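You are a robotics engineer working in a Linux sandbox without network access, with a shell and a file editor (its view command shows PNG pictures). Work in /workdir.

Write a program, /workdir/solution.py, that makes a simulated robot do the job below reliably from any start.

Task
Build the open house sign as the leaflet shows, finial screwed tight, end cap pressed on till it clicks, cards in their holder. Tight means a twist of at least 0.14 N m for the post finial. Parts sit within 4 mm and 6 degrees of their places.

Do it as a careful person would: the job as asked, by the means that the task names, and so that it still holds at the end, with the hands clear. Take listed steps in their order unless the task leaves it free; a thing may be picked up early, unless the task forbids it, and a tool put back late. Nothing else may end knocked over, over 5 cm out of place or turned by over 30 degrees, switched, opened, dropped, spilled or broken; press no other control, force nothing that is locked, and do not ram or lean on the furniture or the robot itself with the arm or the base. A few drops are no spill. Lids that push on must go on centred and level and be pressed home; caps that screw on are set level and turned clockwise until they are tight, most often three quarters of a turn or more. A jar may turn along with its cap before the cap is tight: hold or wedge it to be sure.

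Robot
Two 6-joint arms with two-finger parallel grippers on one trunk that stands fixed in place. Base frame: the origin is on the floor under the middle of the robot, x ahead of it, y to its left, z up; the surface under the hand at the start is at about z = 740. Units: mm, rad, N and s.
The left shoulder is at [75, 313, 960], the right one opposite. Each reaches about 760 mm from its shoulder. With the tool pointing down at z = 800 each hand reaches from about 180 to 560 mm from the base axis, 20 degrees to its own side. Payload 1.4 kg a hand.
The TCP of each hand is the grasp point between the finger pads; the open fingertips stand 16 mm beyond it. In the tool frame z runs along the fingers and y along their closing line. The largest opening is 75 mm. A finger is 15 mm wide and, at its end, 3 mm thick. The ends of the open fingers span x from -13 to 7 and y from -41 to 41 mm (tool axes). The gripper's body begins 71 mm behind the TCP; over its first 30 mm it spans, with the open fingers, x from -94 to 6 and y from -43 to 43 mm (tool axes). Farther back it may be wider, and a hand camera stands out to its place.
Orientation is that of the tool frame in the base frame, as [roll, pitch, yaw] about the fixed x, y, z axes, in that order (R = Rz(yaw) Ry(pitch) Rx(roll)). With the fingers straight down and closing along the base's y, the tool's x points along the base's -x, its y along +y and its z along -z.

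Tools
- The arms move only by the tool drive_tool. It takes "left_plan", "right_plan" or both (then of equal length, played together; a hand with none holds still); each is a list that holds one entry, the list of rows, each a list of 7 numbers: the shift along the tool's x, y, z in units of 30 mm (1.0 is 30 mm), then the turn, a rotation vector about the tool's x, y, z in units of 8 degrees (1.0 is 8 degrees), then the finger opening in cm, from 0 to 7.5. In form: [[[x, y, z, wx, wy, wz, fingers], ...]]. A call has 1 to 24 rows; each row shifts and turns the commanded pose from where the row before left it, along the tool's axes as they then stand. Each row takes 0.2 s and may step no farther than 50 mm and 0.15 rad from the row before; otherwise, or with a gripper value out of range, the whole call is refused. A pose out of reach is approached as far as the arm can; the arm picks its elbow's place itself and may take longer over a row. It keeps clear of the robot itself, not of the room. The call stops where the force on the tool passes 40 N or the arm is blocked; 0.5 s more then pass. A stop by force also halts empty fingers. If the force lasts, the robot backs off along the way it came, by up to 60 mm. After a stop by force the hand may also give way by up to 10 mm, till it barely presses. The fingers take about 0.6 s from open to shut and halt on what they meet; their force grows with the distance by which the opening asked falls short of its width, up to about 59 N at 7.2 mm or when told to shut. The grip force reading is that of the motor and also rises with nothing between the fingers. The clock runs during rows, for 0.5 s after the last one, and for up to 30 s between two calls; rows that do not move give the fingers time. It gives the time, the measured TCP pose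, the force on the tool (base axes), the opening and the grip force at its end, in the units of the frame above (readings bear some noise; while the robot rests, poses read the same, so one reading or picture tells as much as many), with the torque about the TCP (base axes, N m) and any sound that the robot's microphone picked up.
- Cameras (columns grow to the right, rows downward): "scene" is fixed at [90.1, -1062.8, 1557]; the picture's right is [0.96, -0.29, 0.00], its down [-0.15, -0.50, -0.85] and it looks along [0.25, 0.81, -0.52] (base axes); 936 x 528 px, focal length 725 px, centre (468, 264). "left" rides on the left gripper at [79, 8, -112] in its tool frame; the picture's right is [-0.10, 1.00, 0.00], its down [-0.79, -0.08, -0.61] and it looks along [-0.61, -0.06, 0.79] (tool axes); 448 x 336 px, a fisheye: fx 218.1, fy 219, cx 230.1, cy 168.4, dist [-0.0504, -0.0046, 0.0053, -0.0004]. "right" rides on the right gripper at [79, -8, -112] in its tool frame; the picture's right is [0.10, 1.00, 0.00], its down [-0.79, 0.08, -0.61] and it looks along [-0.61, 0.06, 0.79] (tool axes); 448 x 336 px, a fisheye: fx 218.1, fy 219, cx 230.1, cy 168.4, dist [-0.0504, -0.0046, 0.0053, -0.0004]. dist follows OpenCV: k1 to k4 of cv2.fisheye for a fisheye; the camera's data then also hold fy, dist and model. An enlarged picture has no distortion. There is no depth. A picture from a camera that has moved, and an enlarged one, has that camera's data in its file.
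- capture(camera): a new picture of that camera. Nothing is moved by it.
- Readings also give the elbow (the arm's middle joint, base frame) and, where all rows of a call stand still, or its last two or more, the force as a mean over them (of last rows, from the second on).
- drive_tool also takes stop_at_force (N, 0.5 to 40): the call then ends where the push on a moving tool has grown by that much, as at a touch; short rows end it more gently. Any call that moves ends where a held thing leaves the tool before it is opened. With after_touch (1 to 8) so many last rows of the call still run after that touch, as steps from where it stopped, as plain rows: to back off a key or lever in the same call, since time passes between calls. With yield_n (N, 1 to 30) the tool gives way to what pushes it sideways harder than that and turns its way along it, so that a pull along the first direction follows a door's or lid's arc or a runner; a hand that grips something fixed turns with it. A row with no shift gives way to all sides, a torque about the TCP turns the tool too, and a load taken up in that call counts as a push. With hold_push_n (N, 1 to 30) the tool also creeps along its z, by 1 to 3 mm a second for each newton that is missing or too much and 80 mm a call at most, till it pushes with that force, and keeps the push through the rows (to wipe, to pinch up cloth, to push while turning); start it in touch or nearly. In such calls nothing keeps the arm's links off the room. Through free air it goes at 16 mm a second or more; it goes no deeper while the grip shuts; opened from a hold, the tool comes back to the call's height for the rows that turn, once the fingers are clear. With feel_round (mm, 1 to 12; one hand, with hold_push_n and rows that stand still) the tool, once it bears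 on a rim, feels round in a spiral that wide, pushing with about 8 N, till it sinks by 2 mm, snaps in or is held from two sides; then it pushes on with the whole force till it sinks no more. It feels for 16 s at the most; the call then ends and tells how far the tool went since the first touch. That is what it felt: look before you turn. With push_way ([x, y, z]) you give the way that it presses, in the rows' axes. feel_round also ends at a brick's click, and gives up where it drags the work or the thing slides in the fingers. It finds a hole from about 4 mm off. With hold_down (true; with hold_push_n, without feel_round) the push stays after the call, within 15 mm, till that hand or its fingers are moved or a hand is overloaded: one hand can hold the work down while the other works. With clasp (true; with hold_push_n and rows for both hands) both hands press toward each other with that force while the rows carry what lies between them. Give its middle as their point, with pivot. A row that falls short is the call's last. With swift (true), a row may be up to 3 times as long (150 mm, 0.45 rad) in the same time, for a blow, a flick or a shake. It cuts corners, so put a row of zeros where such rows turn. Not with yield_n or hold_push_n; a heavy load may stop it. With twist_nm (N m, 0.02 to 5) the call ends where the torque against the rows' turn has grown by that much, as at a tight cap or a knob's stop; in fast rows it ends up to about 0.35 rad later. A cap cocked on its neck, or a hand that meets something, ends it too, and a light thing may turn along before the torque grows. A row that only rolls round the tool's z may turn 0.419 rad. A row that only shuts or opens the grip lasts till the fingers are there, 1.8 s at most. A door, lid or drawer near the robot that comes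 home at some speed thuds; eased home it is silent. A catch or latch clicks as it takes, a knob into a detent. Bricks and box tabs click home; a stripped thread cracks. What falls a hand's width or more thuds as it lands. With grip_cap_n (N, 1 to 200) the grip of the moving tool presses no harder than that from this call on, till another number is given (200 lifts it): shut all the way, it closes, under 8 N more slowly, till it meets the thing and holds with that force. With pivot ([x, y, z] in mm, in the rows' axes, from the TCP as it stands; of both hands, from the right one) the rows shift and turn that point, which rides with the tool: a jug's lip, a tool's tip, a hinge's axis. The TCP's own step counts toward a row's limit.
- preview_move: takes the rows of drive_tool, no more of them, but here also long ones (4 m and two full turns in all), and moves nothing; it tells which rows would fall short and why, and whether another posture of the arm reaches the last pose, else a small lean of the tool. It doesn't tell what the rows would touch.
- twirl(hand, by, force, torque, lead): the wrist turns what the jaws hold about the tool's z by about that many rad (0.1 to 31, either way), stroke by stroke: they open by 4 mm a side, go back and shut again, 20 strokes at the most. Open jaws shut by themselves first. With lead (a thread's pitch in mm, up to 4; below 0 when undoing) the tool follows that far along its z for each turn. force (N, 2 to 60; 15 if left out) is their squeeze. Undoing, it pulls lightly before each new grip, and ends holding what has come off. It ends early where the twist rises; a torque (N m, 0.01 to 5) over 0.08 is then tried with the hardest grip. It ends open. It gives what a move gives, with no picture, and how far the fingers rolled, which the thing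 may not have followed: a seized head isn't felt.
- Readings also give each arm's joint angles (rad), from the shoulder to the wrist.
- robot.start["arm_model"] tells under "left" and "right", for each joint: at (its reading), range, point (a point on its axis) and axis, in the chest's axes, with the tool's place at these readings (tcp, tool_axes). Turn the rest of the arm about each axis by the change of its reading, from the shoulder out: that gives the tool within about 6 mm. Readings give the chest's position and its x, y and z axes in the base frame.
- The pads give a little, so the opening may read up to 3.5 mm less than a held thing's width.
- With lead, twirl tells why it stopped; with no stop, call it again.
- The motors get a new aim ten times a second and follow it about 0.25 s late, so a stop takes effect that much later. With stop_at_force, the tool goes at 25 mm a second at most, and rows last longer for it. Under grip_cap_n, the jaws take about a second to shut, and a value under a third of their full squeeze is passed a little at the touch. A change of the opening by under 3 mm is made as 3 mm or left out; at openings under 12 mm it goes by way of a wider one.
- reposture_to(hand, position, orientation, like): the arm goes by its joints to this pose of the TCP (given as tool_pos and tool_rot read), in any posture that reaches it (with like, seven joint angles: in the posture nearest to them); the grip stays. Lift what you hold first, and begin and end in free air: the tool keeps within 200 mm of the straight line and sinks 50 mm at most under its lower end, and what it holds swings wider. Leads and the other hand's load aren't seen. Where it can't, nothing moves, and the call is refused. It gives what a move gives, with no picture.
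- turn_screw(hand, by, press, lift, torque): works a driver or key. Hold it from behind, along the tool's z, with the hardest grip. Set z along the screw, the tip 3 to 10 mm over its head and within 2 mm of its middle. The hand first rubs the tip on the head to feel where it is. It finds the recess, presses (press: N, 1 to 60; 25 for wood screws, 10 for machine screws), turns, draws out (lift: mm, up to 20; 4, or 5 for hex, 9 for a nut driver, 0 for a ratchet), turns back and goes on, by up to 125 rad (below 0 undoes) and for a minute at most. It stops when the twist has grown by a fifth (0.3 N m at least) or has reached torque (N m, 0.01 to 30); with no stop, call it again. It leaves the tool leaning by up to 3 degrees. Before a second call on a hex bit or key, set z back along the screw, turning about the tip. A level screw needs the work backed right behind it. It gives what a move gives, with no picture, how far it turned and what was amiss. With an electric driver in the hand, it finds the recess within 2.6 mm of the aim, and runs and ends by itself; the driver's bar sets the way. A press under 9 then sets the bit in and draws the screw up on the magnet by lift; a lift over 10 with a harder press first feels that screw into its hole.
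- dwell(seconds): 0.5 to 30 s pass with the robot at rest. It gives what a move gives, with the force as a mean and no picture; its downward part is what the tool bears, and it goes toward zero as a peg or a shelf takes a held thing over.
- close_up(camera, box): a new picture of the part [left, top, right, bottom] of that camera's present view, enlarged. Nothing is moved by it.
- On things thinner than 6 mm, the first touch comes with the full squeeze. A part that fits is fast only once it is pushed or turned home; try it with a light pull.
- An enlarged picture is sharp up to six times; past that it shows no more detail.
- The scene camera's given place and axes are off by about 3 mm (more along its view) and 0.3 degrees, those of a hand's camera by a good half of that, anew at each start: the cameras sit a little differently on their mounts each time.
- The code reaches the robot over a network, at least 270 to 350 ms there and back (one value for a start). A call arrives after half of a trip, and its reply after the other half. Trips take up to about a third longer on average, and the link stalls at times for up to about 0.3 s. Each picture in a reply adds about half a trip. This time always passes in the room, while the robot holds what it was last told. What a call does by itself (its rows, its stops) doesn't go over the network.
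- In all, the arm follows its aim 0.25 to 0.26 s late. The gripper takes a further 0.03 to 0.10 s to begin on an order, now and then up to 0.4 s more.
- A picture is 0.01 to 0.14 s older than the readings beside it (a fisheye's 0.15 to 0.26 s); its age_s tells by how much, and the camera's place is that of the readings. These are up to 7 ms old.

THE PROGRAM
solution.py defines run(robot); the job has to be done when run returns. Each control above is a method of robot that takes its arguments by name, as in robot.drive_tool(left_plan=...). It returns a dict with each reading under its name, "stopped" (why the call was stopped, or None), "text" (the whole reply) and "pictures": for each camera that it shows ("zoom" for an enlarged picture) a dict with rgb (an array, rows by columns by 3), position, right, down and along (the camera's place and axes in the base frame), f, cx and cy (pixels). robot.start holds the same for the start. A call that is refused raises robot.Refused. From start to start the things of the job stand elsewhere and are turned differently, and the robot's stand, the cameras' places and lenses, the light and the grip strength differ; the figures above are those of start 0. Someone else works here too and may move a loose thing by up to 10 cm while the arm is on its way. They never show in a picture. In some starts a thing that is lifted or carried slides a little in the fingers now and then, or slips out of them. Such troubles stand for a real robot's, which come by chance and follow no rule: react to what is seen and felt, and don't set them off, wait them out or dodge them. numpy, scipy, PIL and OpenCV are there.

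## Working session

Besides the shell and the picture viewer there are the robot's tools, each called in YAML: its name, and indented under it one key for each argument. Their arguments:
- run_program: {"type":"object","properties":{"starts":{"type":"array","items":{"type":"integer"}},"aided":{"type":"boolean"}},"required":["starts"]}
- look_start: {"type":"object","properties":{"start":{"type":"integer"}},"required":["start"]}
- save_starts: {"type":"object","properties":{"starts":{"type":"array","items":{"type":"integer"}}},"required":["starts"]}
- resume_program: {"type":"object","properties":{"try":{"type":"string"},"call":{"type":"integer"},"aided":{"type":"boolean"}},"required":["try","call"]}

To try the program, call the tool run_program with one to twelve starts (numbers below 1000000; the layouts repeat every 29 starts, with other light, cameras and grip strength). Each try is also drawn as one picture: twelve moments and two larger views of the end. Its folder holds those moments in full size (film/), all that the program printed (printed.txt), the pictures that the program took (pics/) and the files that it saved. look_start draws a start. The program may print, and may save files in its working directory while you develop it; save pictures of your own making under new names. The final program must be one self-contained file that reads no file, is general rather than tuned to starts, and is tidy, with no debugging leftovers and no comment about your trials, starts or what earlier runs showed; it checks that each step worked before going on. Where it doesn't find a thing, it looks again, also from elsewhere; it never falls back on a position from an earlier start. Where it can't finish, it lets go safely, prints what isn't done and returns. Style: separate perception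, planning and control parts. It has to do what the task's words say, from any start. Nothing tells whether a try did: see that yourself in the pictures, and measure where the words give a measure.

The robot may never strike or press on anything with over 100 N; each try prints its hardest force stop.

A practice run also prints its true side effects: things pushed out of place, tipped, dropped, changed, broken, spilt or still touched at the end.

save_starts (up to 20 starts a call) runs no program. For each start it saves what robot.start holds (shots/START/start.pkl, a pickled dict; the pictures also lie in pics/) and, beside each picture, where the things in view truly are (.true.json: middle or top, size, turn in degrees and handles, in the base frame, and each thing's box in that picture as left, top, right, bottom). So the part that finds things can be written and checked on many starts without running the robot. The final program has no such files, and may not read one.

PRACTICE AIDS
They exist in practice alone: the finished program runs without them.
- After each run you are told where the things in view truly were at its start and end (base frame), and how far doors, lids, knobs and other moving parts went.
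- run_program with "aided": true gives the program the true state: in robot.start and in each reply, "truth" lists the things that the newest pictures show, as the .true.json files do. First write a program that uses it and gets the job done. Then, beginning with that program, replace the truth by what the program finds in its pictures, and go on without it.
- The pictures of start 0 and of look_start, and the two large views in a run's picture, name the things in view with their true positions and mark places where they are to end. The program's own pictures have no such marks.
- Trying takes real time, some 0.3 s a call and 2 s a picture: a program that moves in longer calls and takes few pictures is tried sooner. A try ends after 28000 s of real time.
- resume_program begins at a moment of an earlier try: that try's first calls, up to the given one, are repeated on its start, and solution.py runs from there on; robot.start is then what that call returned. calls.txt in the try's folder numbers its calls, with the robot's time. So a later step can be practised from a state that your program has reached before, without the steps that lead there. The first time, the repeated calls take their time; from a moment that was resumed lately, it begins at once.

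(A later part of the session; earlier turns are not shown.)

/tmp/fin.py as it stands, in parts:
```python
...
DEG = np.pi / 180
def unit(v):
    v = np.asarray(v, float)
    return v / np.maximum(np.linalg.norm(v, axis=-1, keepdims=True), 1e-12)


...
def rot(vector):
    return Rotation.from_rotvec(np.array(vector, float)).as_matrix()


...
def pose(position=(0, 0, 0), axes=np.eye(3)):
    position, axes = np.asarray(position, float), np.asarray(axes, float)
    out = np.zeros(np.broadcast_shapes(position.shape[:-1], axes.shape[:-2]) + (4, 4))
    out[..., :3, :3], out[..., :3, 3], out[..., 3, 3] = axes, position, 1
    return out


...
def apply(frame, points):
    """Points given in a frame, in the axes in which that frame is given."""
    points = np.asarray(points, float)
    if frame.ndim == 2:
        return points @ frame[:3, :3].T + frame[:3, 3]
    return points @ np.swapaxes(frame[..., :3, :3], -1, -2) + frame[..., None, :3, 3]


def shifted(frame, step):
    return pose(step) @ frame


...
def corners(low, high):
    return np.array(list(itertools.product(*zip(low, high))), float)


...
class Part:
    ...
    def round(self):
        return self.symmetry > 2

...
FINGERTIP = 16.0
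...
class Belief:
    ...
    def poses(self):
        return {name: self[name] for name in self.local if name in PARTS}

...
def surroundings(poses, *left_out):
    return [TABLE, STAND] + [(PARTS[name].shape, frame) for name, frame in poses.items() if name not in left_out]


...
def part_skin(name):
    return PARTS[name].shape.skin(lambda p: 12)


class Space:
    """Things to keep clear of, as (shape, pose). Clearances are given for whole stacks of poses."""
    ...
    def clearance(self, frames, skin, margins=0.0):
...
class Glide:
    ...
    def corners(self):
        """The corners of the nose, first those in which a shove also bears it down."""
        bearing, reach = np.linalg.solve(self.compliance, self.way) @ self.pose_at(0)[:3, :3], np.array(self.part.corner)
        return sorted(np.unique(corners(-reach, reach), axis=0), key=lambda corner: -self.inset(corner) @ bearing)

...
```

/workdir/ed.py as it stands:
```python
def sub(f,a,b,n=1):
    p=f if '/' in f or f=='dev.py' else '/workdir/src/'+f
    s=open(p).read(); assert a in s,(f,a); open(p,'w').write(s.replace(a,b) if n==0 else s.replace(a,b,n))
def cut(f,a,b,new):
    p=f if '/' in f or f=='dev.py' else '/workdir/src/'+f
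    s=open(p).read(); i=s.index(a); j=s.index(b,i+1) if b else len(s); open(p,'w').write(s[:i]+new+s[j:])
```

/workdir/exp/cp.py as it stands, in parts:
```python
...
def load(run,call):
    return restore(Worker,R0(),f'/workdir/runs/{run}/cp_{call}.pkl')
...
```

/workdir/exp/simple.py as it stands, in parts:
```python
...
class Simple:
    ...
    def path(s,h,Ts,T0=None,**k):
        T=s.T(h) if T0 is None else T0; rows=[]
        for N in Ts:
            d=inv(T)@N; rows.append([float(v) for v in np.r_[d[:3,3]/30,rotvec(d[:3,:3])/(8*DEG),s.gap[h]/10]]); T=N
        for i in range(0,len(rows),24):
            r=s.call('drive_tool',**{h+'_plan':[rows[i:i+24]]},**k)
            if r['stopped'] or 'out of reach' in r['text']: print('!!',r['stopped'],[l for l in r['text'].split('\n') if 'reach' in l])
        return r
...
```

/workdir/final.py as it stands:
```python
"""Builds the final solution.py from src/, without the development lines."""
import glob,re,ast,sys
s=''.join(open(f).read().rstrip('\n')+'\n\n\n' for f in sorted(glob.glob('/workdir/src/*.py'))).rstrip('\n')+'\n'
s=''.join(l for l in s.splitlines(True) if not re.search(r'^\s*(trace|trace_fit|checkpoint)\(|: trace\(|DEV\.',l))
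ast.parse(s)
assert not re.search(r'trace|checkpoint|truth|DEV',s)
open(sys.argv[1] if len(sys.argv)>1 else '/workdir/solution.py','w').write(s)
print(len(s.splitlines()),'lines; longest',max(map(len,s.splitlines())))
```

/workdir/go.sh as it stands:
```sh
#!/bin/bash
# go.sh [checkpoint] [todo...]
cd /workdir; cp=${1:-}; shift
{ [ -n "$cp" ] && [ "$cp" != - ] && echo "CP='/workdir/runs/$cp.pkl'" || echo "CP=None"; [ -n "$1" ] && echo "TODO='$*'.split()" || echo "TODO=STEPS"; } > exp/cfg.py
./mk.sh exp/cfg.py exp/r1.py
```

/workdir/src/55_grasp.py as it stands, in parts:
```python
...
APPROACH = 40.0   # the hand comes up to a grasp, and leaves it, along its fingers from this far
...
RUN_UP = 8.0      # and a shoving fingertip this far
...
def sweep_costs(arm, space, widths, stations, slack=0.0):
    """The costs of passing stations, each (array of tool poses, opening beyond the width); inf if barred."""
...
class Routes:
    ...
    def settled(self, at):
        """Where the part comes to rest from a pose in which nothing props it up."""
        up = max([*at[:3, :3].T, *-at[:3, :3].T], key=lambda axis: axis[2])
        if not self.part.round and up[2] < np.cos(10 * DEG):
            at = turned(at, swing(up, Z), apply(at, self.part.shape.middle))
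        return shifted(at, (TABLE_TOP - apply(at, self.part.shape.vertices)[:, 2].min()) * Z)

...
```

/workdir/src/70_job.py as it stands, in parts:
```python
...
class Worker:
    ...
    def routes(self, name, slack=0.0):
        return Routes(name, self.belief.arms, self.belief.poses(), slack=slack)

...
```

```bash
cd /workdir && sed -n 385,440p src/55_grasp.py && cat exp/t23.py | head -60 && cat mocks.sh
```

```text
    def pushed(self, spot, step):
        """Where the part comes to lie when a fingertip shoves one spot of it by a step."""
        at, gyration = self.poses[self.name], 0.62 * self.part.shape.radius
        for k in range(10):
            middle = apply(at, self.part.shape.middle)
            lever = np.cross(Z, spot + k * step / 10 - middle) / gyration
            slide = np.linalg.solve(np.eye(3) + np.outer(lever, lever), step / 10)
            at = shifted(turned(at, lever @ slide / gyration * Z, middle), slide)
        return at

    def settled(self, at):
        """Where the part comes to rest from a pose in which nothing props it up."""
        up = max([*at[:3, :3].T, *-at[:3, :3].T], key=lambda axis: axis[2])
        if not self.part.round and up[2] < np.cos(10 * DEG):
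            at = turned(at, swing(up, Z), apply(at, self.part.shape.middle))
        return shifted(at, (TABLE_TOP - apply(at, self.part.shape.vertices)[:, 2].min()) * Z)

    def shoves(self):
        """Moves by which shut fingers may shove the part along, as low on its sides as they can; each with the routes after it."""
        at, whole = self.poses[self.name], Space(surroundings(self.poses))
        points = apply(at, self.part.shape.vertices)
        ahead = unit(min(at[:3, :3].T, key=lambda axis: abs(axis[2])) * (1, 1, 0))
        for quarter, share, length in itertools.product(range(4), (0.12, 0.5, 0.88), (20, 40)):
            way = rot(quarter * np.pi / 2 * Z) @ ahead
            axes = np.c_[way, np.cross(way, Z), -Z]
            low, high = (points @ axes).min(0), (points @ axes).max(0)
            spot = axes @ (low[0], low[1] + share * (high[1] - low[1]), high[2] - min(6, (high[2] - low[2]) / 2))
            if not self.part.round:
                spot[2] = max(spot[2], points[points @ way < low[0] + 2, 2].min() - 10)
            pushed = self.settled(self.pushed(spot, length * way))
            if self.neighbours.clearance(pushed[None], part_skin(self.name))[0] < 2:
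                continue
            leans = np.array([axes @ rot(yaw * DEG * Z) @ rot(lean * DEG * Y) @ rot(roll * DEG * Z) for yaw in range(-150, 181, 30)
                              for lean in (0, 20, 35, 50) for roll in (0, 90, -90)])
            tips = corners((-5, -3, FINGERTIP), (6, 3, FINGERTIP)) @ np.swapaxes(leans, 1, 2) @ axes
            tools = pose(spot - np.c_[tips[..., 0].max(1), tips[..., 1].mean(1), tips[..., 2].max(1)] @ axes.T, leans)
            starts = shifted(tools, -RUN_UP * way)
            for side, arm in self.arms.items():
                costs = (sweep_costs(arm, whole, 0, [(starts, 0), (shifted(starts, APPROACH * Z), 0)])
                         + sweep_costs(arm, self.space, 0, [(starts, 0), (shifted(tools, length * way), 0)]))
                if np.isfinite(costs).any():
                    move = Move("shove", 3 + costs.min() / 3, pushed, side, tool=tools[costs.argmin()], step=length * way)
                    yield move, self.among({**self.poses, self.name: pushed})

    def sidesteps(self, riding):
        """Moves that slide the base aside for a while, with the parts that ride on it; each with the routes after it.

        Loose parts that lie in the base's way are to be put aside first.
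        """
        poses = self.poses
        sunk = shifted(poses[self.name], -8 * Z)[None]
        if not riding or Space([(PARTS["base"].shape, poses["base"])]).clearance(sunk, part_skin(self.name))[0] < -3:
            return
        for step in (*50 * circle(12), *90 * circle(16), *120 * circle(24)):
            goal = shifted(poses["base"], step)
            met = in_way_of_base(poses, goal, riding)
import sys,time; sys.path.insert(0,'/workdir/exp')
from cp import *
os.chdir('/tmp'); w=load('061_start306',1655); r=w.routes('cards',2.0)
for m,then in r.shoves(): print('shove',m.side,m.step,round(m.cost,1),m.tool[:3,3],m.tool[:3,2],apply(m.part,PARTS['cards'].shape.middle),then.least_risk())
#!/bin/bash
# mocks.sh layouts...   (uses a private copy of the build)
cd /workdir; mkdir -p /tmp/mk; { cat src/*.py dev.py; echo "CP=None;TODO=STEPS;ATTEMPTS=${AT:-2}"; cat exp/r1.py; } > /tmp/mk/solution.py
printf '%s\n' "$@" | OMP_NUM_THREADS=1 OPENBLAS_NUM_THREADS=1 SOL=/tmp/mk xargs -P2 -I{} sh -c "python3 exp/mock.py {} $PARTS > /tmp/mk/{}.log 2>&1"
```

```bash
cd /workdir && sed -n 1,200p src/70_job.py
```

```text
# ======================================================================================
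# The job
# ======================================================================================

SOUGHT = ("base", "rack", "leaflet", "panel", "rider", "holder", "arm", "post", "cards", "finial", "cap", "peg")
MISHAPS = (Trouble, ArithmeticError, LookupError, ValueError)  # what a step may raise when things aren't as believed
ATTEMPTS, MOVES = 8, 8  # for one step, and for one attempt
SHIFTING = ("arm", "panel", "rider")  # the parts that a shake of the sign may move in their seats
NEIGHBOURS = (("post", "peg", "finial"), ("holder", "cards"), ("arm", "panel", "cap", "rider"))  # those seen at one look
THREAD, PITCH, MOST_TURNS = 6.0, 1.0, 16  # the finial's thread: its length, its pitch, and the turns allowed for it
MOST_BEND = 0.37  # rad: a joint that trails its aim by much more counts as blocked
DRAG = 5.0  # N: somewhat less than it takes to slide the base
STROKE_PACE = 0.5  # in a faster swing the wrist trails so far that the open fingers jog the post
LEAN = 2.2  # N: well under what tips the sign when it acts on the finial
TWIST = 0.2  # N m: well over the 0.14 asked for, and well under what turns the base


class Worker:
    """Fetches parts and brings them to their seats."""

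    def __init__(self, robot):
        self.belief = RobotBelief(robot.start)
        self.eyes, self.hands = Eyes(robot, self.belief), Hands(robot, self.belief)
        self.reseats, self.tight, self.upset, self.last_goal = dict.fromkeys(STEPS, 0), False, False, None
        self.base_home = None  # where the base belongs, while it is slid aside
        self.strayed = set()  # parts that were not where they should lie
        self.trail = {side: [] for side in SIDES}  # joint angles by which a hand gets back into free air

    # ---- how far the sign has got

    @property
    def built(self):
        return [name for name in ("base", *STEPS) if self.belief.hangs_on(name, "base")]

    def off_seat(self, name):
        """How far a part is short of its seat, how far beside its way in, and how far turned."""
        part = PARTS[name]
        at = inv(self.belief[part.host]) @ self.belief[name]
        shift = apply(at, part.shape.middle) - apply(part.seat, part.shape.middle)
        turn = swing(at[:3, 2], part.seat[:3, 2]) if part.round else rotvec((inv(part.seat) @ at @ part.turns)[:, :3, :3])
        return -shift @ part.way, norm(np.cross(shift, part.way)), np.min(norm(turn))

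    def is_engaged(self, name):
        """Whether a part stands free and well on its way in."""
        if not {name, PARTS[name].host} <= {*self.belief.local} or self.belief.parent[name] in SIDES:
            return False
        short, aside, turn = self.off_seat(name)
        return abs(short) < min(0.7 * PARTS[name].travel, 45) and aside < 8 and turn < 12 * DEG

    def sits(self, name):
        """Whether a part is in its seat; at first it has to be well within the 4 mm allowed."""
        if not self.is_engaged(name):
            return False
        if name in ("cap", "finial"):
            return name == "finial" or self.hands.clicked
        short, aside, _ = self.off_seat(name)
        if name == "arm" and self.sits("peg"):  # it creeps within the peg's play till the finial is tight
            return not self.tight or short < 2 + 0.3 * self.reseats[name]
        if name != "panel":  # all others have a stop
            short = max(short, 0)
        if name in ("arm", "peg"):  # their holes leave no room beside the way
            aside = 0
        return np.hypot(short, 0.7 * aside) < min(2.5 + 0.3 * self.reseats[name], 3.4)

    def is_done(self, name):
        return name in self.built and self.sits(name) and (name != "finial" or self.tight)

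    # ---- getting about

    def obstacles(self, side):
        load = self.belief.load(side)
        return surroundings(self.belief.poses(), load and load[0]) + self.belief.bodies(OTHER[side])

    def go_if_free(self, side, goal):
        """Takes an arm to a posture, slowly where the way is narrow. False, with nothing moved, if no free way is found."""
        belief, space = self.belief, Space(self.obstacles(side))
        arm, gap, load = belief.arms[side], max(belief.gap[side], self.hands.opening[side]), belief.load(side)
        if Space(belief.bodies(OTHER[side])).of_arm(arm, goal[None], gap, load)[0] < 0:
            return False
        if path := find_path(arm, space, gap, load, belief.q[side], goal):
            legs = zip([belief.q[side], *path], path)
            trail = self.trail[side] = np.vstack([belief.q[side], *(joint_line(*leg, 40)[1:] for leg in legs)])
            room = ndimage.minimum_filter1d(space.of_arm(arm, trail, gap, load), 2, origin=-1)
            self.hands.go(side, trail[1:], np.clip(room / AMPLE, 0.3, 0.8 if load else 1.0))
            self.trail[side] = path[-1:]
        return bool(path)

    def park(self, side):
        return np.abs(self.belief.q[side] - PARKED[side]).max() < 0.1 or self.go_if_free(side, PARKED[side])

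    def retreat(self, side):
        trail, self.trail[side] = self.trail[side], []
        if len(trail):
            for q in trail[norm(trail - self.belief.q[side]).argsort()[:2].min()::-1][:3]:
                self.hands.reach(side, self.belief.arms[side].tool(q), step=6)

    def travel(self, side, goal):
        """Takes an arm to a posture; empty hands that bar the way are parked first."""
        self.last_goal = side, goal
        for idle in ((), (OTHER[side],), (side, OTHER[side])):
            for each in idle:
                if not self.belief.load(each):
                    self.park(each)
            if self.go_if_free(side, goal):
                return
        raise Trouble(f"the {side} arm finds no free way")

    def make_room(self, side, tools):
        """Parks the other arm if it is near poses that this hand is to take."""
        q = self.belief.arms[side].solve(np.array(tools))[0]
        if Space(self.belief.bodies(OTHER[side])).of_arm(self.belief.arms[side], q, WIDEST).min() < AMPLE:
            self.travel(OTHER[side], PARKED[OTHER[side]])

    # ---- looking

    def allow_play(self, kept=0.6):
        for name in self.built[1:]:
            self.belief.fade(name, kept, PLAY[name])
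        if "post" in self.built:  # it can only rock in its socket, and is home by the time that it carries the arm
            seat, rock = PARTS["post"].seat, np.array([1, 1, 1.5 if "arm" in self.built else 44, 2 * DEG, 2 * DEG, 2 * DEG])
            self.belief.local["post"] = seat @ screw(np.clip(unscrew(inv(seat) @ self.belief.local["post"]), -rock, rock))

    def check_sign(self, views, strict=True):
        """Corrects the belief by what views show of the sign. True if they show it."""
        self.allow_play(0.95)
        base = self.belief["base"]
        sighting = self.eyes.best_fit(views, self.built, [on_table(base, mm, mm / 3) for mm in (0.2, 5, 15)])
        sighting = self.eyes.recalibrated(sighting, views, self.built)
        if sighting.merit > Eyes.SEEN:
            self.belief.adopt(sighting.belief)
        elif strict and sighting.expected > 120 and sighting.found < 0.25:
            raise Trouble("the sign isn't where it was")
        return sighting.merit > Eyes.SEEN

    def go_to_lookout(self, side, lookout):
        """A hand that is held back on its way draws back a little and looks from there."""
        self.hands.opening[side] = WIDEST
        try:
            if np.abs(self.belief.q[side] - lookout).max() > 0.1 and not self.go_if_free(side, lookout):
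                self.park(side)
        except Trouble as trouble:
            trace("TROUBLE", "at a lookout", trouble)
            print(f"On the way to look round: {trouble}.")
            self.retreat(side)

    def survey(self, wanted, rounds=1):
        """Looks the table over from one pair of lookouts after another, till the wanted parts are found."""
        unsure, missed = [name for name in SOUGHT if self.belief.parent.get(name) is None], {*wanted} & {*self.belief.slots}
        for k in range(6):
            waiting = [(side, LOOKOUTS[side][order[k % 3]]) for side, order in zip(SIDES, ((0, 1, 2), (1, 0, 2)))
                       if not self.belief.load(side)]
            for side, lookout in waiting * 2:
                self.go_to_lookout(side, lookout)
            views = [self.eyes.overview(camera) for camera in ("scene", *SIDES)]
            known = "base" in self.belief.local
            if "base" in unsure and (known and self.check_sign(views, strict=False)
                                     or self.eyes.find("base", views if known or k > 1 else views[:1], surely=k < 3)):
                unsure.remove("base")
            if "base" not in unsure:
                for view in views[1:]:
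                    self.check_sign([view], strict=False)
                if "bench" not in self.belief.local:
                    self.belief.put("bench", self.belief["base"], spread(0, 0))
                for name in set(self.belief.poses()) - {*unsure, *self.built, "bench", "leaflet"}:
                    self.eyes.follow(views, [name], [spread(0, 0)])
                unsure = [name for name in unsure if not self.eyes.find(name, views, name in wanted, surely=name in missed and k < 2)]
            trace("UNSURE", k, unsure)
            if k >= rounds - 1 and not {"base", *wanted} & {*unsure}:
                break
        return unsure

    def check_lying(self, name, camera):
        """Corrects the pose of a loose part; if it is hidden from all cameras, it is taken to have stayed."""
        shape, at = PARTS[name].shape, self.belief[name]
        views = [self.eyes.whole(camera)] + self.eyes.close(camera, apply(at, shape.middle), min(shape.radius, 60) + 15)
        self.check_sign(views)
        doubts = [on_table(at, mm, degrees, tilt, shape.middle) for mm, degrees, tilt in ((0.5, 0.5, 0), (6, 8, 1), (13, 15, 1))]
        if (seen := self.eyes.follow(views, [name], doubts)) is None:
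            seen = self.eyes.follow(self.eyes.close_ups(name, at), [name], doubts)
        if seen is False and not self.eyes.shows_faintly(views, name, doubts[0]):
            self.strayed.add(name)
            raise Trouble(f"the {name} isn't where it should lie")
        self.check_marks(name, views)

    def check_marks(self, name, views):
        if self.eyes.is_misread(name, views):
            raise Trouble(f"the {name} is another way round than it seemed")

    def has_lost(self, name, side):
        return self.belief.gap[side] < min(width for _, _, width, _ in PARTS[name].pinches) - 3.6

    def check_held(self, name, side, views, may_slide=False):
        """Corrects the pose of a part in a hand, and makes sure that it is still about as it was taken."""
        if self.has_lost(name, side):
            raise Trouble(f"the {name} has slipped out of the hand")
        held, names = self.belief.local[name], [name, *self.built]
        sighting = self.eyes.near_pinch(name, held, views, [(0.5, 1), (3, 5), (8, 15)])
        if sighting.merit < Eyes.SEEN and sighting.found < Eyes.RECOGNISED and sighting.expected > 40:
            slid = self.eyes.search_hand(name, views)
            trace("SEARCHED", name, sighting.merit, slid.merit, unscrew(slid.belief.local[name] @ inv(held)) / (1, 1, 1, DEG, DEG, DEG))
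```

```bash
cd /workdir && cat > /tmp/e.py <<'E'
from ed import sub
sub('src/55_grasp.py', '''        for quarter, share, length in itertools.product(range(4), (0.12, 0.5, 0.88), (20, 40)):
''','''        lengths = (20, 40) if np.allclose(self.settled(at)[:3, :3], at[:3, :3]) else (40, 65)
        for quarter, share, length in itertools.product(range(4), (0.12, 0.5, 0.88), lengths):
''')
E
PYTHONPATH=/workdir python3 /tmp/e.py && ./go.sh - && time python3 exp/t23.py
```

```text
real	0m0.767s
user	0m0.909s
sys	0m0.056s
```

```bash
cd /workdir && cat > exp/t24.py <<'E'
import sys,time; sys.path.insert(0,'/workdir/exp')
from cp import *
import itertools
os.chdir('/tmp'); w=load('061_start306',1655); self=w.routes('cards',2.0)
np.set_printoptions(precision=2,suppress=True)
at, whole = self.poses[self.name], Space(surroundings(self.poses))
print(at, apply(at,self.part.shape.middle)); print(self.settled(at))
for n,p in self.poses.items(): print(n,p[:3,3])
points = apply(at, self.part.shape.vertices)
ahead = unit(min(at[:3, :3].T, key=lambda axis: abs(axis[2])) * (1, 1, 0))
for quarter, share, length in itertools.product(range(4), (0.12, 0.5, 0.88), (40,65)):
    way = rot(quarter * np.pi / 2 * Z) @ ahead
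    axes = np.c_[way, np.cross(way, Z), -Z]
    low, high = (points @ axes).min(0), (points @ axes).max(0)
    spot = axes @ (low[0], low[1] + share * (high[1] - low[1]), high[2] - min(6, (high[2] - low[2]) / 2))
    spot[2] = max(spot[2], points[points @ way < low[0] + 2, 2].min() - 10)
    pushed = self.settled(self.pushed(spot, length * way))
    c=self.neighbours.clearance(pushed[None], part_skin(self.name))[0]
    leans = np.array([axes @ rot(yaw * DEG * Z) @ rot(lean * DEG * Y) @ rot(roll * DEG * Z) for yaw in range(-150, 181, 30)
                      for lean in (0, 20, 35, 50) for roll in (0, 90, -90)])
    tips = corners((-5, -3, FINGERTIP), (6, 3, FINGERTIP)) @ np.swapaxes(leans, 1, 2) @ axes
    tools = pose(spot - np.c_[tips[..., 0].max(1), tips[..., 1].mean(1), tips[..., 2].max(1)] @ axes.T, leans)
    starts = shifted(tools, -RUN_UP * way)
    out=[]
    for side, arm in self.arms.items():
        a=sweep_costs(arm, whole, 0, [(starts, 0), (shifted(starts, APPROACH * Z), 0)]); b=sweep_costs(arm, self.space, 0, [(starts, 0), (shifted(tools, length * way), 0)])
        out.append((side,np.isfinite(a).sum(),np.isfinite(b).sum(),np.isfinite(a+b).sum()))
    print(way,share,length,spot,round(float(c),1),out)
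E
python3 exp/t24.py
```

```text
[[ -0.11  -0.52   0.85 471.02]
 [  0.99  -0.07   0.09 138.84]
 [  0.01   0.85   0.52 745.57]
 [  0.     0.     0.     1.  ]] [492.67 141.21 758.83]
[[ -0.11   0.     0.99 467.33]
 [  0.99  -0.     0.11 138.36]
 [  0.     1.     0.   746.5 ]
 [  0.     0.     0.     1.  ]]
base [475.46 -73.69 740.  ]
bench [525.32 -74.31 740.  ]
rack [565.15 223.58 739.99]
panel [501.41 -92.1  801.08]
rider [501.36 -96.59 913.24]
leaflet [ 735.72 -329.42  740.12]
holder [440.99 -11.27 756.87]
arm [507.56  -8.29 923.75]
cards [471.02 138.84 745.57]
finial [508.78   6.77 952.04]
cap [ 494.35 -193.56  904.05]
peg [510.27  32.03 898.69]
post [507.16   9.48 752.02]
[-0.11  0.99  0.  ] 0.12 40 [478.8   94.64 745.59] -5.1 [('left', np.int64(4), np.int64(21), np.int64(2)), ('right', np.int64(4), np.int64(2), np.int64(2))]
[-0.11  0.99  0.  ] 0.12 65 [478.8   94.64 745.59] -5.1 [('left', np.int64(4), np.int64(20), np.int64(2)), ('right', np.int64(4), np.int64(1), np.int64(1))]
[-0.11  0.99  0.  ] 0.5 40 [497.8   96.83 745.59] -5.1 [('left', np.int64(1), np.int64(7), np.int64(1)), ('right', np.int64(0), np.int64(1), np.int64(0))]
[-0.11  0.99  0.  ] 0.5 65 [497.8   96.83 745.59] -5.1 [('left', np.int64(1), np.int64(10), np.int64(1)), ('right', np.int64(0), np.int64(1), np.int64(0))]
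[-0.11  0.99  0.  ] 0.88 40 [516.79  99.02 745.59] -3.6 [('left', np.int64(0), np.int64(0), np.int64(0)), ('right', np.int64(0), np.int64(0), np.int64(0))]
[-0.11  0.99  0.  ] 0.88 65 [516.79  99.02 745.59] -5.1 [('left', np.int64(0), np.int64(0), np.int64(0)), ('right', np.int64(0), np.int64(0), np.int64(0))]
[-0.99 -0.11  0.  ] 0.12 40 [521.56 110.37 756.12] -5.1 [('left', np.int64(6), np.int64(13), np.int64(6)), ('right', np.int64(0), np.int64(1), np.int64(0))]
[-0.99 -0.11  0.  ] 0.12 65 [521.56 110.37 756.12] -5.1 [('left', np.int64(6), np.int64(12), np.int64(6)), ('right', np.int64(0), np.int64(1), np.int64(0))]
[-0.99 -0.11  0.  ] 0.5 40 [517.67 144.1  756.12] 24.5 [('left', np.int64(0), np.int64(0), np.int64(0)), ('right', np.int64(0), np.int64(0), np.int64(0))]
[-0.99 -0.11  0.  ] 0.5 65 [517.67 144.1  756.12] 24.3 [('left', np.int64(0), np.int64(0), np.int64(0)), ('right', np.int64(0), np.int64(0), np.int64(0))]
[-0.99 -0.11  0.  ] 0.88 40 [513.77 177.83 756.12] 3.5 [('left', np.int64(0), np.int64(0), np.int64(0)), ('right', np.int64(0), np.int64(0), np.int64(0))]
[-0.99 -0.11  0.  ] 0.88 65 [513.77 177.83 756.12] 3.5 [('left', np.int64(0), np.int64(0), np.int64(0)), ('right', np.int64(0), np.int64(0), np.int64(0))]
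[ 0.11 -0.99  0.  ] 0.12 40 [506.54 187.79 745.59] -5.0 [('left', np.int64(0), np.int64(0), np.int64(0)), ('right', np.int64(0), np.int64(0), np.int64(0))]
[ 0.11 -0.99  0.  ] 0.12 65 [506.54 187.79 745.59] -4.8 [('left', np.int64(0), np.int64(0), np.int64(0)), ('right', np.int64(0), np.int64(0), np.int64(0))]
[ 0.11 -0.99  0.  ] 0.5 40 [487.55 185.6  745.59] -5.1 [('left', np.int64(19), np.int64(18), np.int64(14)), ('right', np.int64(2), np.int64(1), np.int64(0))]
[ 0.11 -0.99  0.  ] 0.5 65 [487.55 185.6  745.59] -8.0 [('left', np.int64(19), np.int64(13), np.int64(13)), ('right', np.int64(2), np.int64(0), np.int64(0))]
[ 0.11 -0.99  0.  ] 0.88 40 [468.55 183.4  745.59] -5.1 [('left', np.int64(43), np.int64(42), np.int64(35)), ('right', np.int64(2), np.int64(2), np.int64(2))]
[ 0.11 -0.99  0.  ] 0.88 65 [468.55 183.4  745.59] -4.0 [('left', np.int64(43), np.int64(34), np.int64(31)), ('right', np.int64(2), np.int64(1), np.int64(1))]
[0.99 0.11 0.  ] 0.12 40 [463.79 172.06 745.59] -5.1 [('left', np.int64(46), np.int64(2), np.int64(2)), ('right', np.int64(6), np.int64(1), np.int64(1))]
[0.99 0.11 0.  ] 0.12 65 [463.79 172.06 745.59] -5.1 [('left', np.int64(46), np.int64(0), np.int64(0)), ('right', np.int64(6), np.int64(0), np.int64(0))]
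[0.99 0.11 0.  ] 0.5 40 [467.68 138.33 745.59] -5.1 [('left', np.int64(37), np.int64(0), np.int64(0)), ('right', np.int64(5), np.int64(0), np.int64(0))]
[0.99 0.11 0.  ] 0.5 65 [467.68 138.33 745.59] -5.1 [('left', np.int64(37), np.int64(0), np.int64(0)), ('right', np.int64(5), np.int64(0), np.int64(0))]
[0.99 0.11 0.  ] 0.88 40 [471.57 104.6  745.59] -5.1 [('left', np.int64(24), np.int64(16), np.int64(14)), ('right', np.int64(5), np.int64(2), np.int64(2))]
[0.99 0.11 0.  ] 0.88 65 [471.57 104.6  745.59] -5.1 [('left', np.int64(24), np.int64(15), np.int64(12)), ('right', np.int64(5), np.int64(1), np.int64(1))]
```

```bash
cd /workdir && cp old/src_061/55_grasp.py src/55_grasp.py && sed -n 605,640p src/70_job.py && sed -n 805,890p src/70_job.py && grep -n "survey(" src/*.py
```

```text
        glide = Glide(self.hands, move.side, name, functools.partial(self.on_way_in, name), PARTS[name].noses[-1])
        self.seat(name, glide, glide.hold)

    def push_back(self, name):
        """Pushes the arm, by its cap, back against the post.

        It is raised for the push, so that it doesn't bind in the mortise. The push rocks the post over in its
        socket; the hand eases it back before it lets go.
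        """
        belief, hands = self.belief, self.hands
        self.reseats[name] += 1
        move, short = plan_regrasp("cap", belief.arms, belief.poses()), self.off_seat(name)[0]
        trace("MOVE", name, "push back", move.side, move.cost, short, sign_truth())
        self.free_hands_for(name)
        self.hold_sign(move, 14)
        side, way, force = move.side, belief[PARTS[name].host][:3, :3] @ PARTS[name].way, min(3.5 + self.reseats[name], 7)
        ahead, up, newtons = np.transpose([(0, 0, 0), (0, 6, 0), (short + 3, 8, force), (short + 3, 3, force), (short, -1, 0)])
        q = hands.joints_for(side, shifted(belief[side], np.outer(ahead, way) + np.outer(up, Z)))
        bends = np.outer(newtons, hands.bends(side, belief[side][:3, 3]) @ way)
        trace("gap", belief.gap[side])
        hands.drive({side: (q + bends)[1:] + hands.lead(side, np.diff(q, axis=0))}, pace=0.04)
        trace("pushed", difference(*hands.drawn[side].tool([belief.q[side], q[0]]))[:3] @ belief["base"][:3, :3])
        self.let_go(side)
        self.review("cap")

    def press_on(self, name, glide, goal):
        """Presses a part on till it clicks, while the other hand holds the post and pushes back."""
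        belief, hands, side, other = self.belief, self.hands, glide.side, OTHER[glide.side]
        glide.relax()
        self.hold_sign(plan_brace({other: belief.arms[other]}, belief.poses(), glide.point, glide.way))
        hands.grip(side, 0)
        at_ease = dict(hands.aim)
        bends = {side: glide.push(1), other: -hands.bends(other, belief[other][:3, 3]) @ glide.way}
        for force in (8, 16, *range(22, 70, 5)):
            forces = {hand: np.minimum(np.linspace(force - 4, force, 4), MOST_BEND / np.abs(bends[hand]).max()) for hand in SIDES}
            hands.drive({hand: at_ease[hand] + np.outer(forces[hand], bends[hand]) for hand in SIDES})
                return
            self.make_move(name, move)
            if move.kind == "set down":
                return

    def come_clear(self):
        """Gets both hands into free air, the empty one first."""
        for side in sorted(SIDES, key=lambda each: bool(self.belief.load(each))):
            load = self.belief.load(side)
            if load and self.has_lost(load[0], side):
                self.belief.forget(load[0])
            elif not load and self.belief.gap[side] > self.hands.opening[side] + 3:
                self.let_go(side)
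            self.retreat(side)

    def attempt(self, action, name, *arguments):
        """Does something with a part, after a mishap first looking round. True if nothing has gone wrong."""
        try:
            if self.upset or not {"base", name} <= {*self.belief.local}:
                self.come_clear()
                wanted, self.strayed = {name, *self.strayed}, set()
                if missing := {"base", name} & {*self.survey(wanted)}:
                    raise Trouble(f"the {missing.pop()} isn't found")
                if (side := self.belief.parent[name]) in SIDES:
                    with contextlib.suppress(*MISHAPS):
                        self.look_at_held(name, side)
            self.upset = False
            action(name, *arguments)
        except MISHAPS as trouble:
            trace("TROUBLE", "CRASH " * (type(trouble) is not Trouble) + str(trouble))
            trace("WHERE", *[f.name for f in traceback.extract_tb(trouble.__traceback__)][1:])
            checkpoint(self, "trouble")
            print(f"At the {name}: {trouble}.")
            self.upset = True
            if self.last_goal:
                self.belief.arms[self.last_goal[0]].shunned.append(self.last_goal[1])
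        else:
            for arm in self.belief.arms.values():
                arm.shunned.clear()
        self.last_goal = None
        return not self.upset

    def complete(self, name):
        """Does a step, and puts right what comes undone of the earlier ones meanwhile. True if the step is done."""
        attempts = {**dict.fromkeys(STEPS[:STEPS.index(name)], 3), name: ATTEMPTS}
        while undone := [each for each, left in attempts.items() if left and not self.is_done(each)]:
            attempts[undone[0]] -= 1
            if not self.attempt(self.install, undone[0]):
                with contextlib.suppress(*MISHAPS):
                    self.come_clear()
                    self.review(undone[0], PARTS[undone[0]].host)
                    holding = self.belief.parent.get(undone[0])
                    if holding in SIDES and PARTS[undone[0]].steady and attempts[undone[0]] % 2:
                        self.lay_down(holding)
        return self.is_done(name)

    def bring_near(self, name, goal):
        for _ in range(2):
            if not alike(goal, self.belief[name], 6, 1.8) and not is_handy(self.belief.arms, self.belief.poses()):
                self.slide_base(goal)

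    def restore_base(self):
        for _ in range(3):
            if self.base_home is not None:
                self.attempt(self.slide_back, "base")

    def clear_the_way(self, base):
        for name in STEPS[2:]:
            if PARTS[name].steady and name in self.belief.local:
                any(self.attempt(self.stage, name, base) for _ in range(3))
        self.restore_base()

    def begin(self):
        """Takes the hands out of the way and finds the parts."""
        with contextlib.suppress(*MISHAPS):
            for side in SIDES:
                self.hands.renew_aim(side)
            for side in SIDES:
                self.park(side)
            self.survey(SOUGHT, 3)
        trace("SURVEYED", [n + off_truth(n, T)[3:] for n, T in self.belief.poses().items()])
        checkpoint(self, "surveyed")

    def build(self):
        """Goes through the leaflet's steps in their order, till one can't be done."""
        if not any(self.attempt(lambda name: None, "base") for _ in range(3)):
src/70_job.py:146:    def survey(self, wanted, rounds=1):
src/70_job.py:342:        self.survey([name])
src/70_job.py:377:        self.survey([])
src/70_job.py:826:                if missing := {"base", name} & {*self.survey(wanted)}:
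src/70_job.py:884:            self.survey(SOUGHT, 3)
```

```bash
cd /workdir && python3 final.py && python3 lint.py; wc -l solution.py; grep -n "trace\|truth\|open(\|pickle\|import " solution.py | head -30; python3 -c "import solution"; rm -rf runs/061_*/pics runs/061_*/film runs/061_*/f*.jpg; du -sh /workdir; cp -r src old/src_062; cp solution.py old/final_062.py
```

```text
3381 lines; longest 140
3381 solution.py
6:import contextlib
7:import copy
8:import functools
9:import itertools
10:import re
11:from dataclasses import dataclass, replace
13:import cv2
14:import numpy as np
15:from scipy import ndimage
16:from scipy.sparse.csgraph import dijkstra
17:from scipy.spatial import ConvexHull
18:from scipy.spatial.transform import Rotation
2.4G	/workdir
Traceback (most recent call last):
  File "/workdir/lint.py", line 2, in <module>
    src=open(sys.argv[1]).read(); tree=ast.parse(src)
             ~~~~~~~~^^^
IndexError: list index out of range
```

```bash
cd /workdir && python3 lint.py solution.py; echo lint done
```

```text
undefined set()
unused global _
1481 part_skin unused {'p'}
2208 plan_slide unused {'arm'}
2213 tipping unused {'arm'}
2864 sidestep unused {'name'}
3103 press_on unused {'goal'}
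lint done
```

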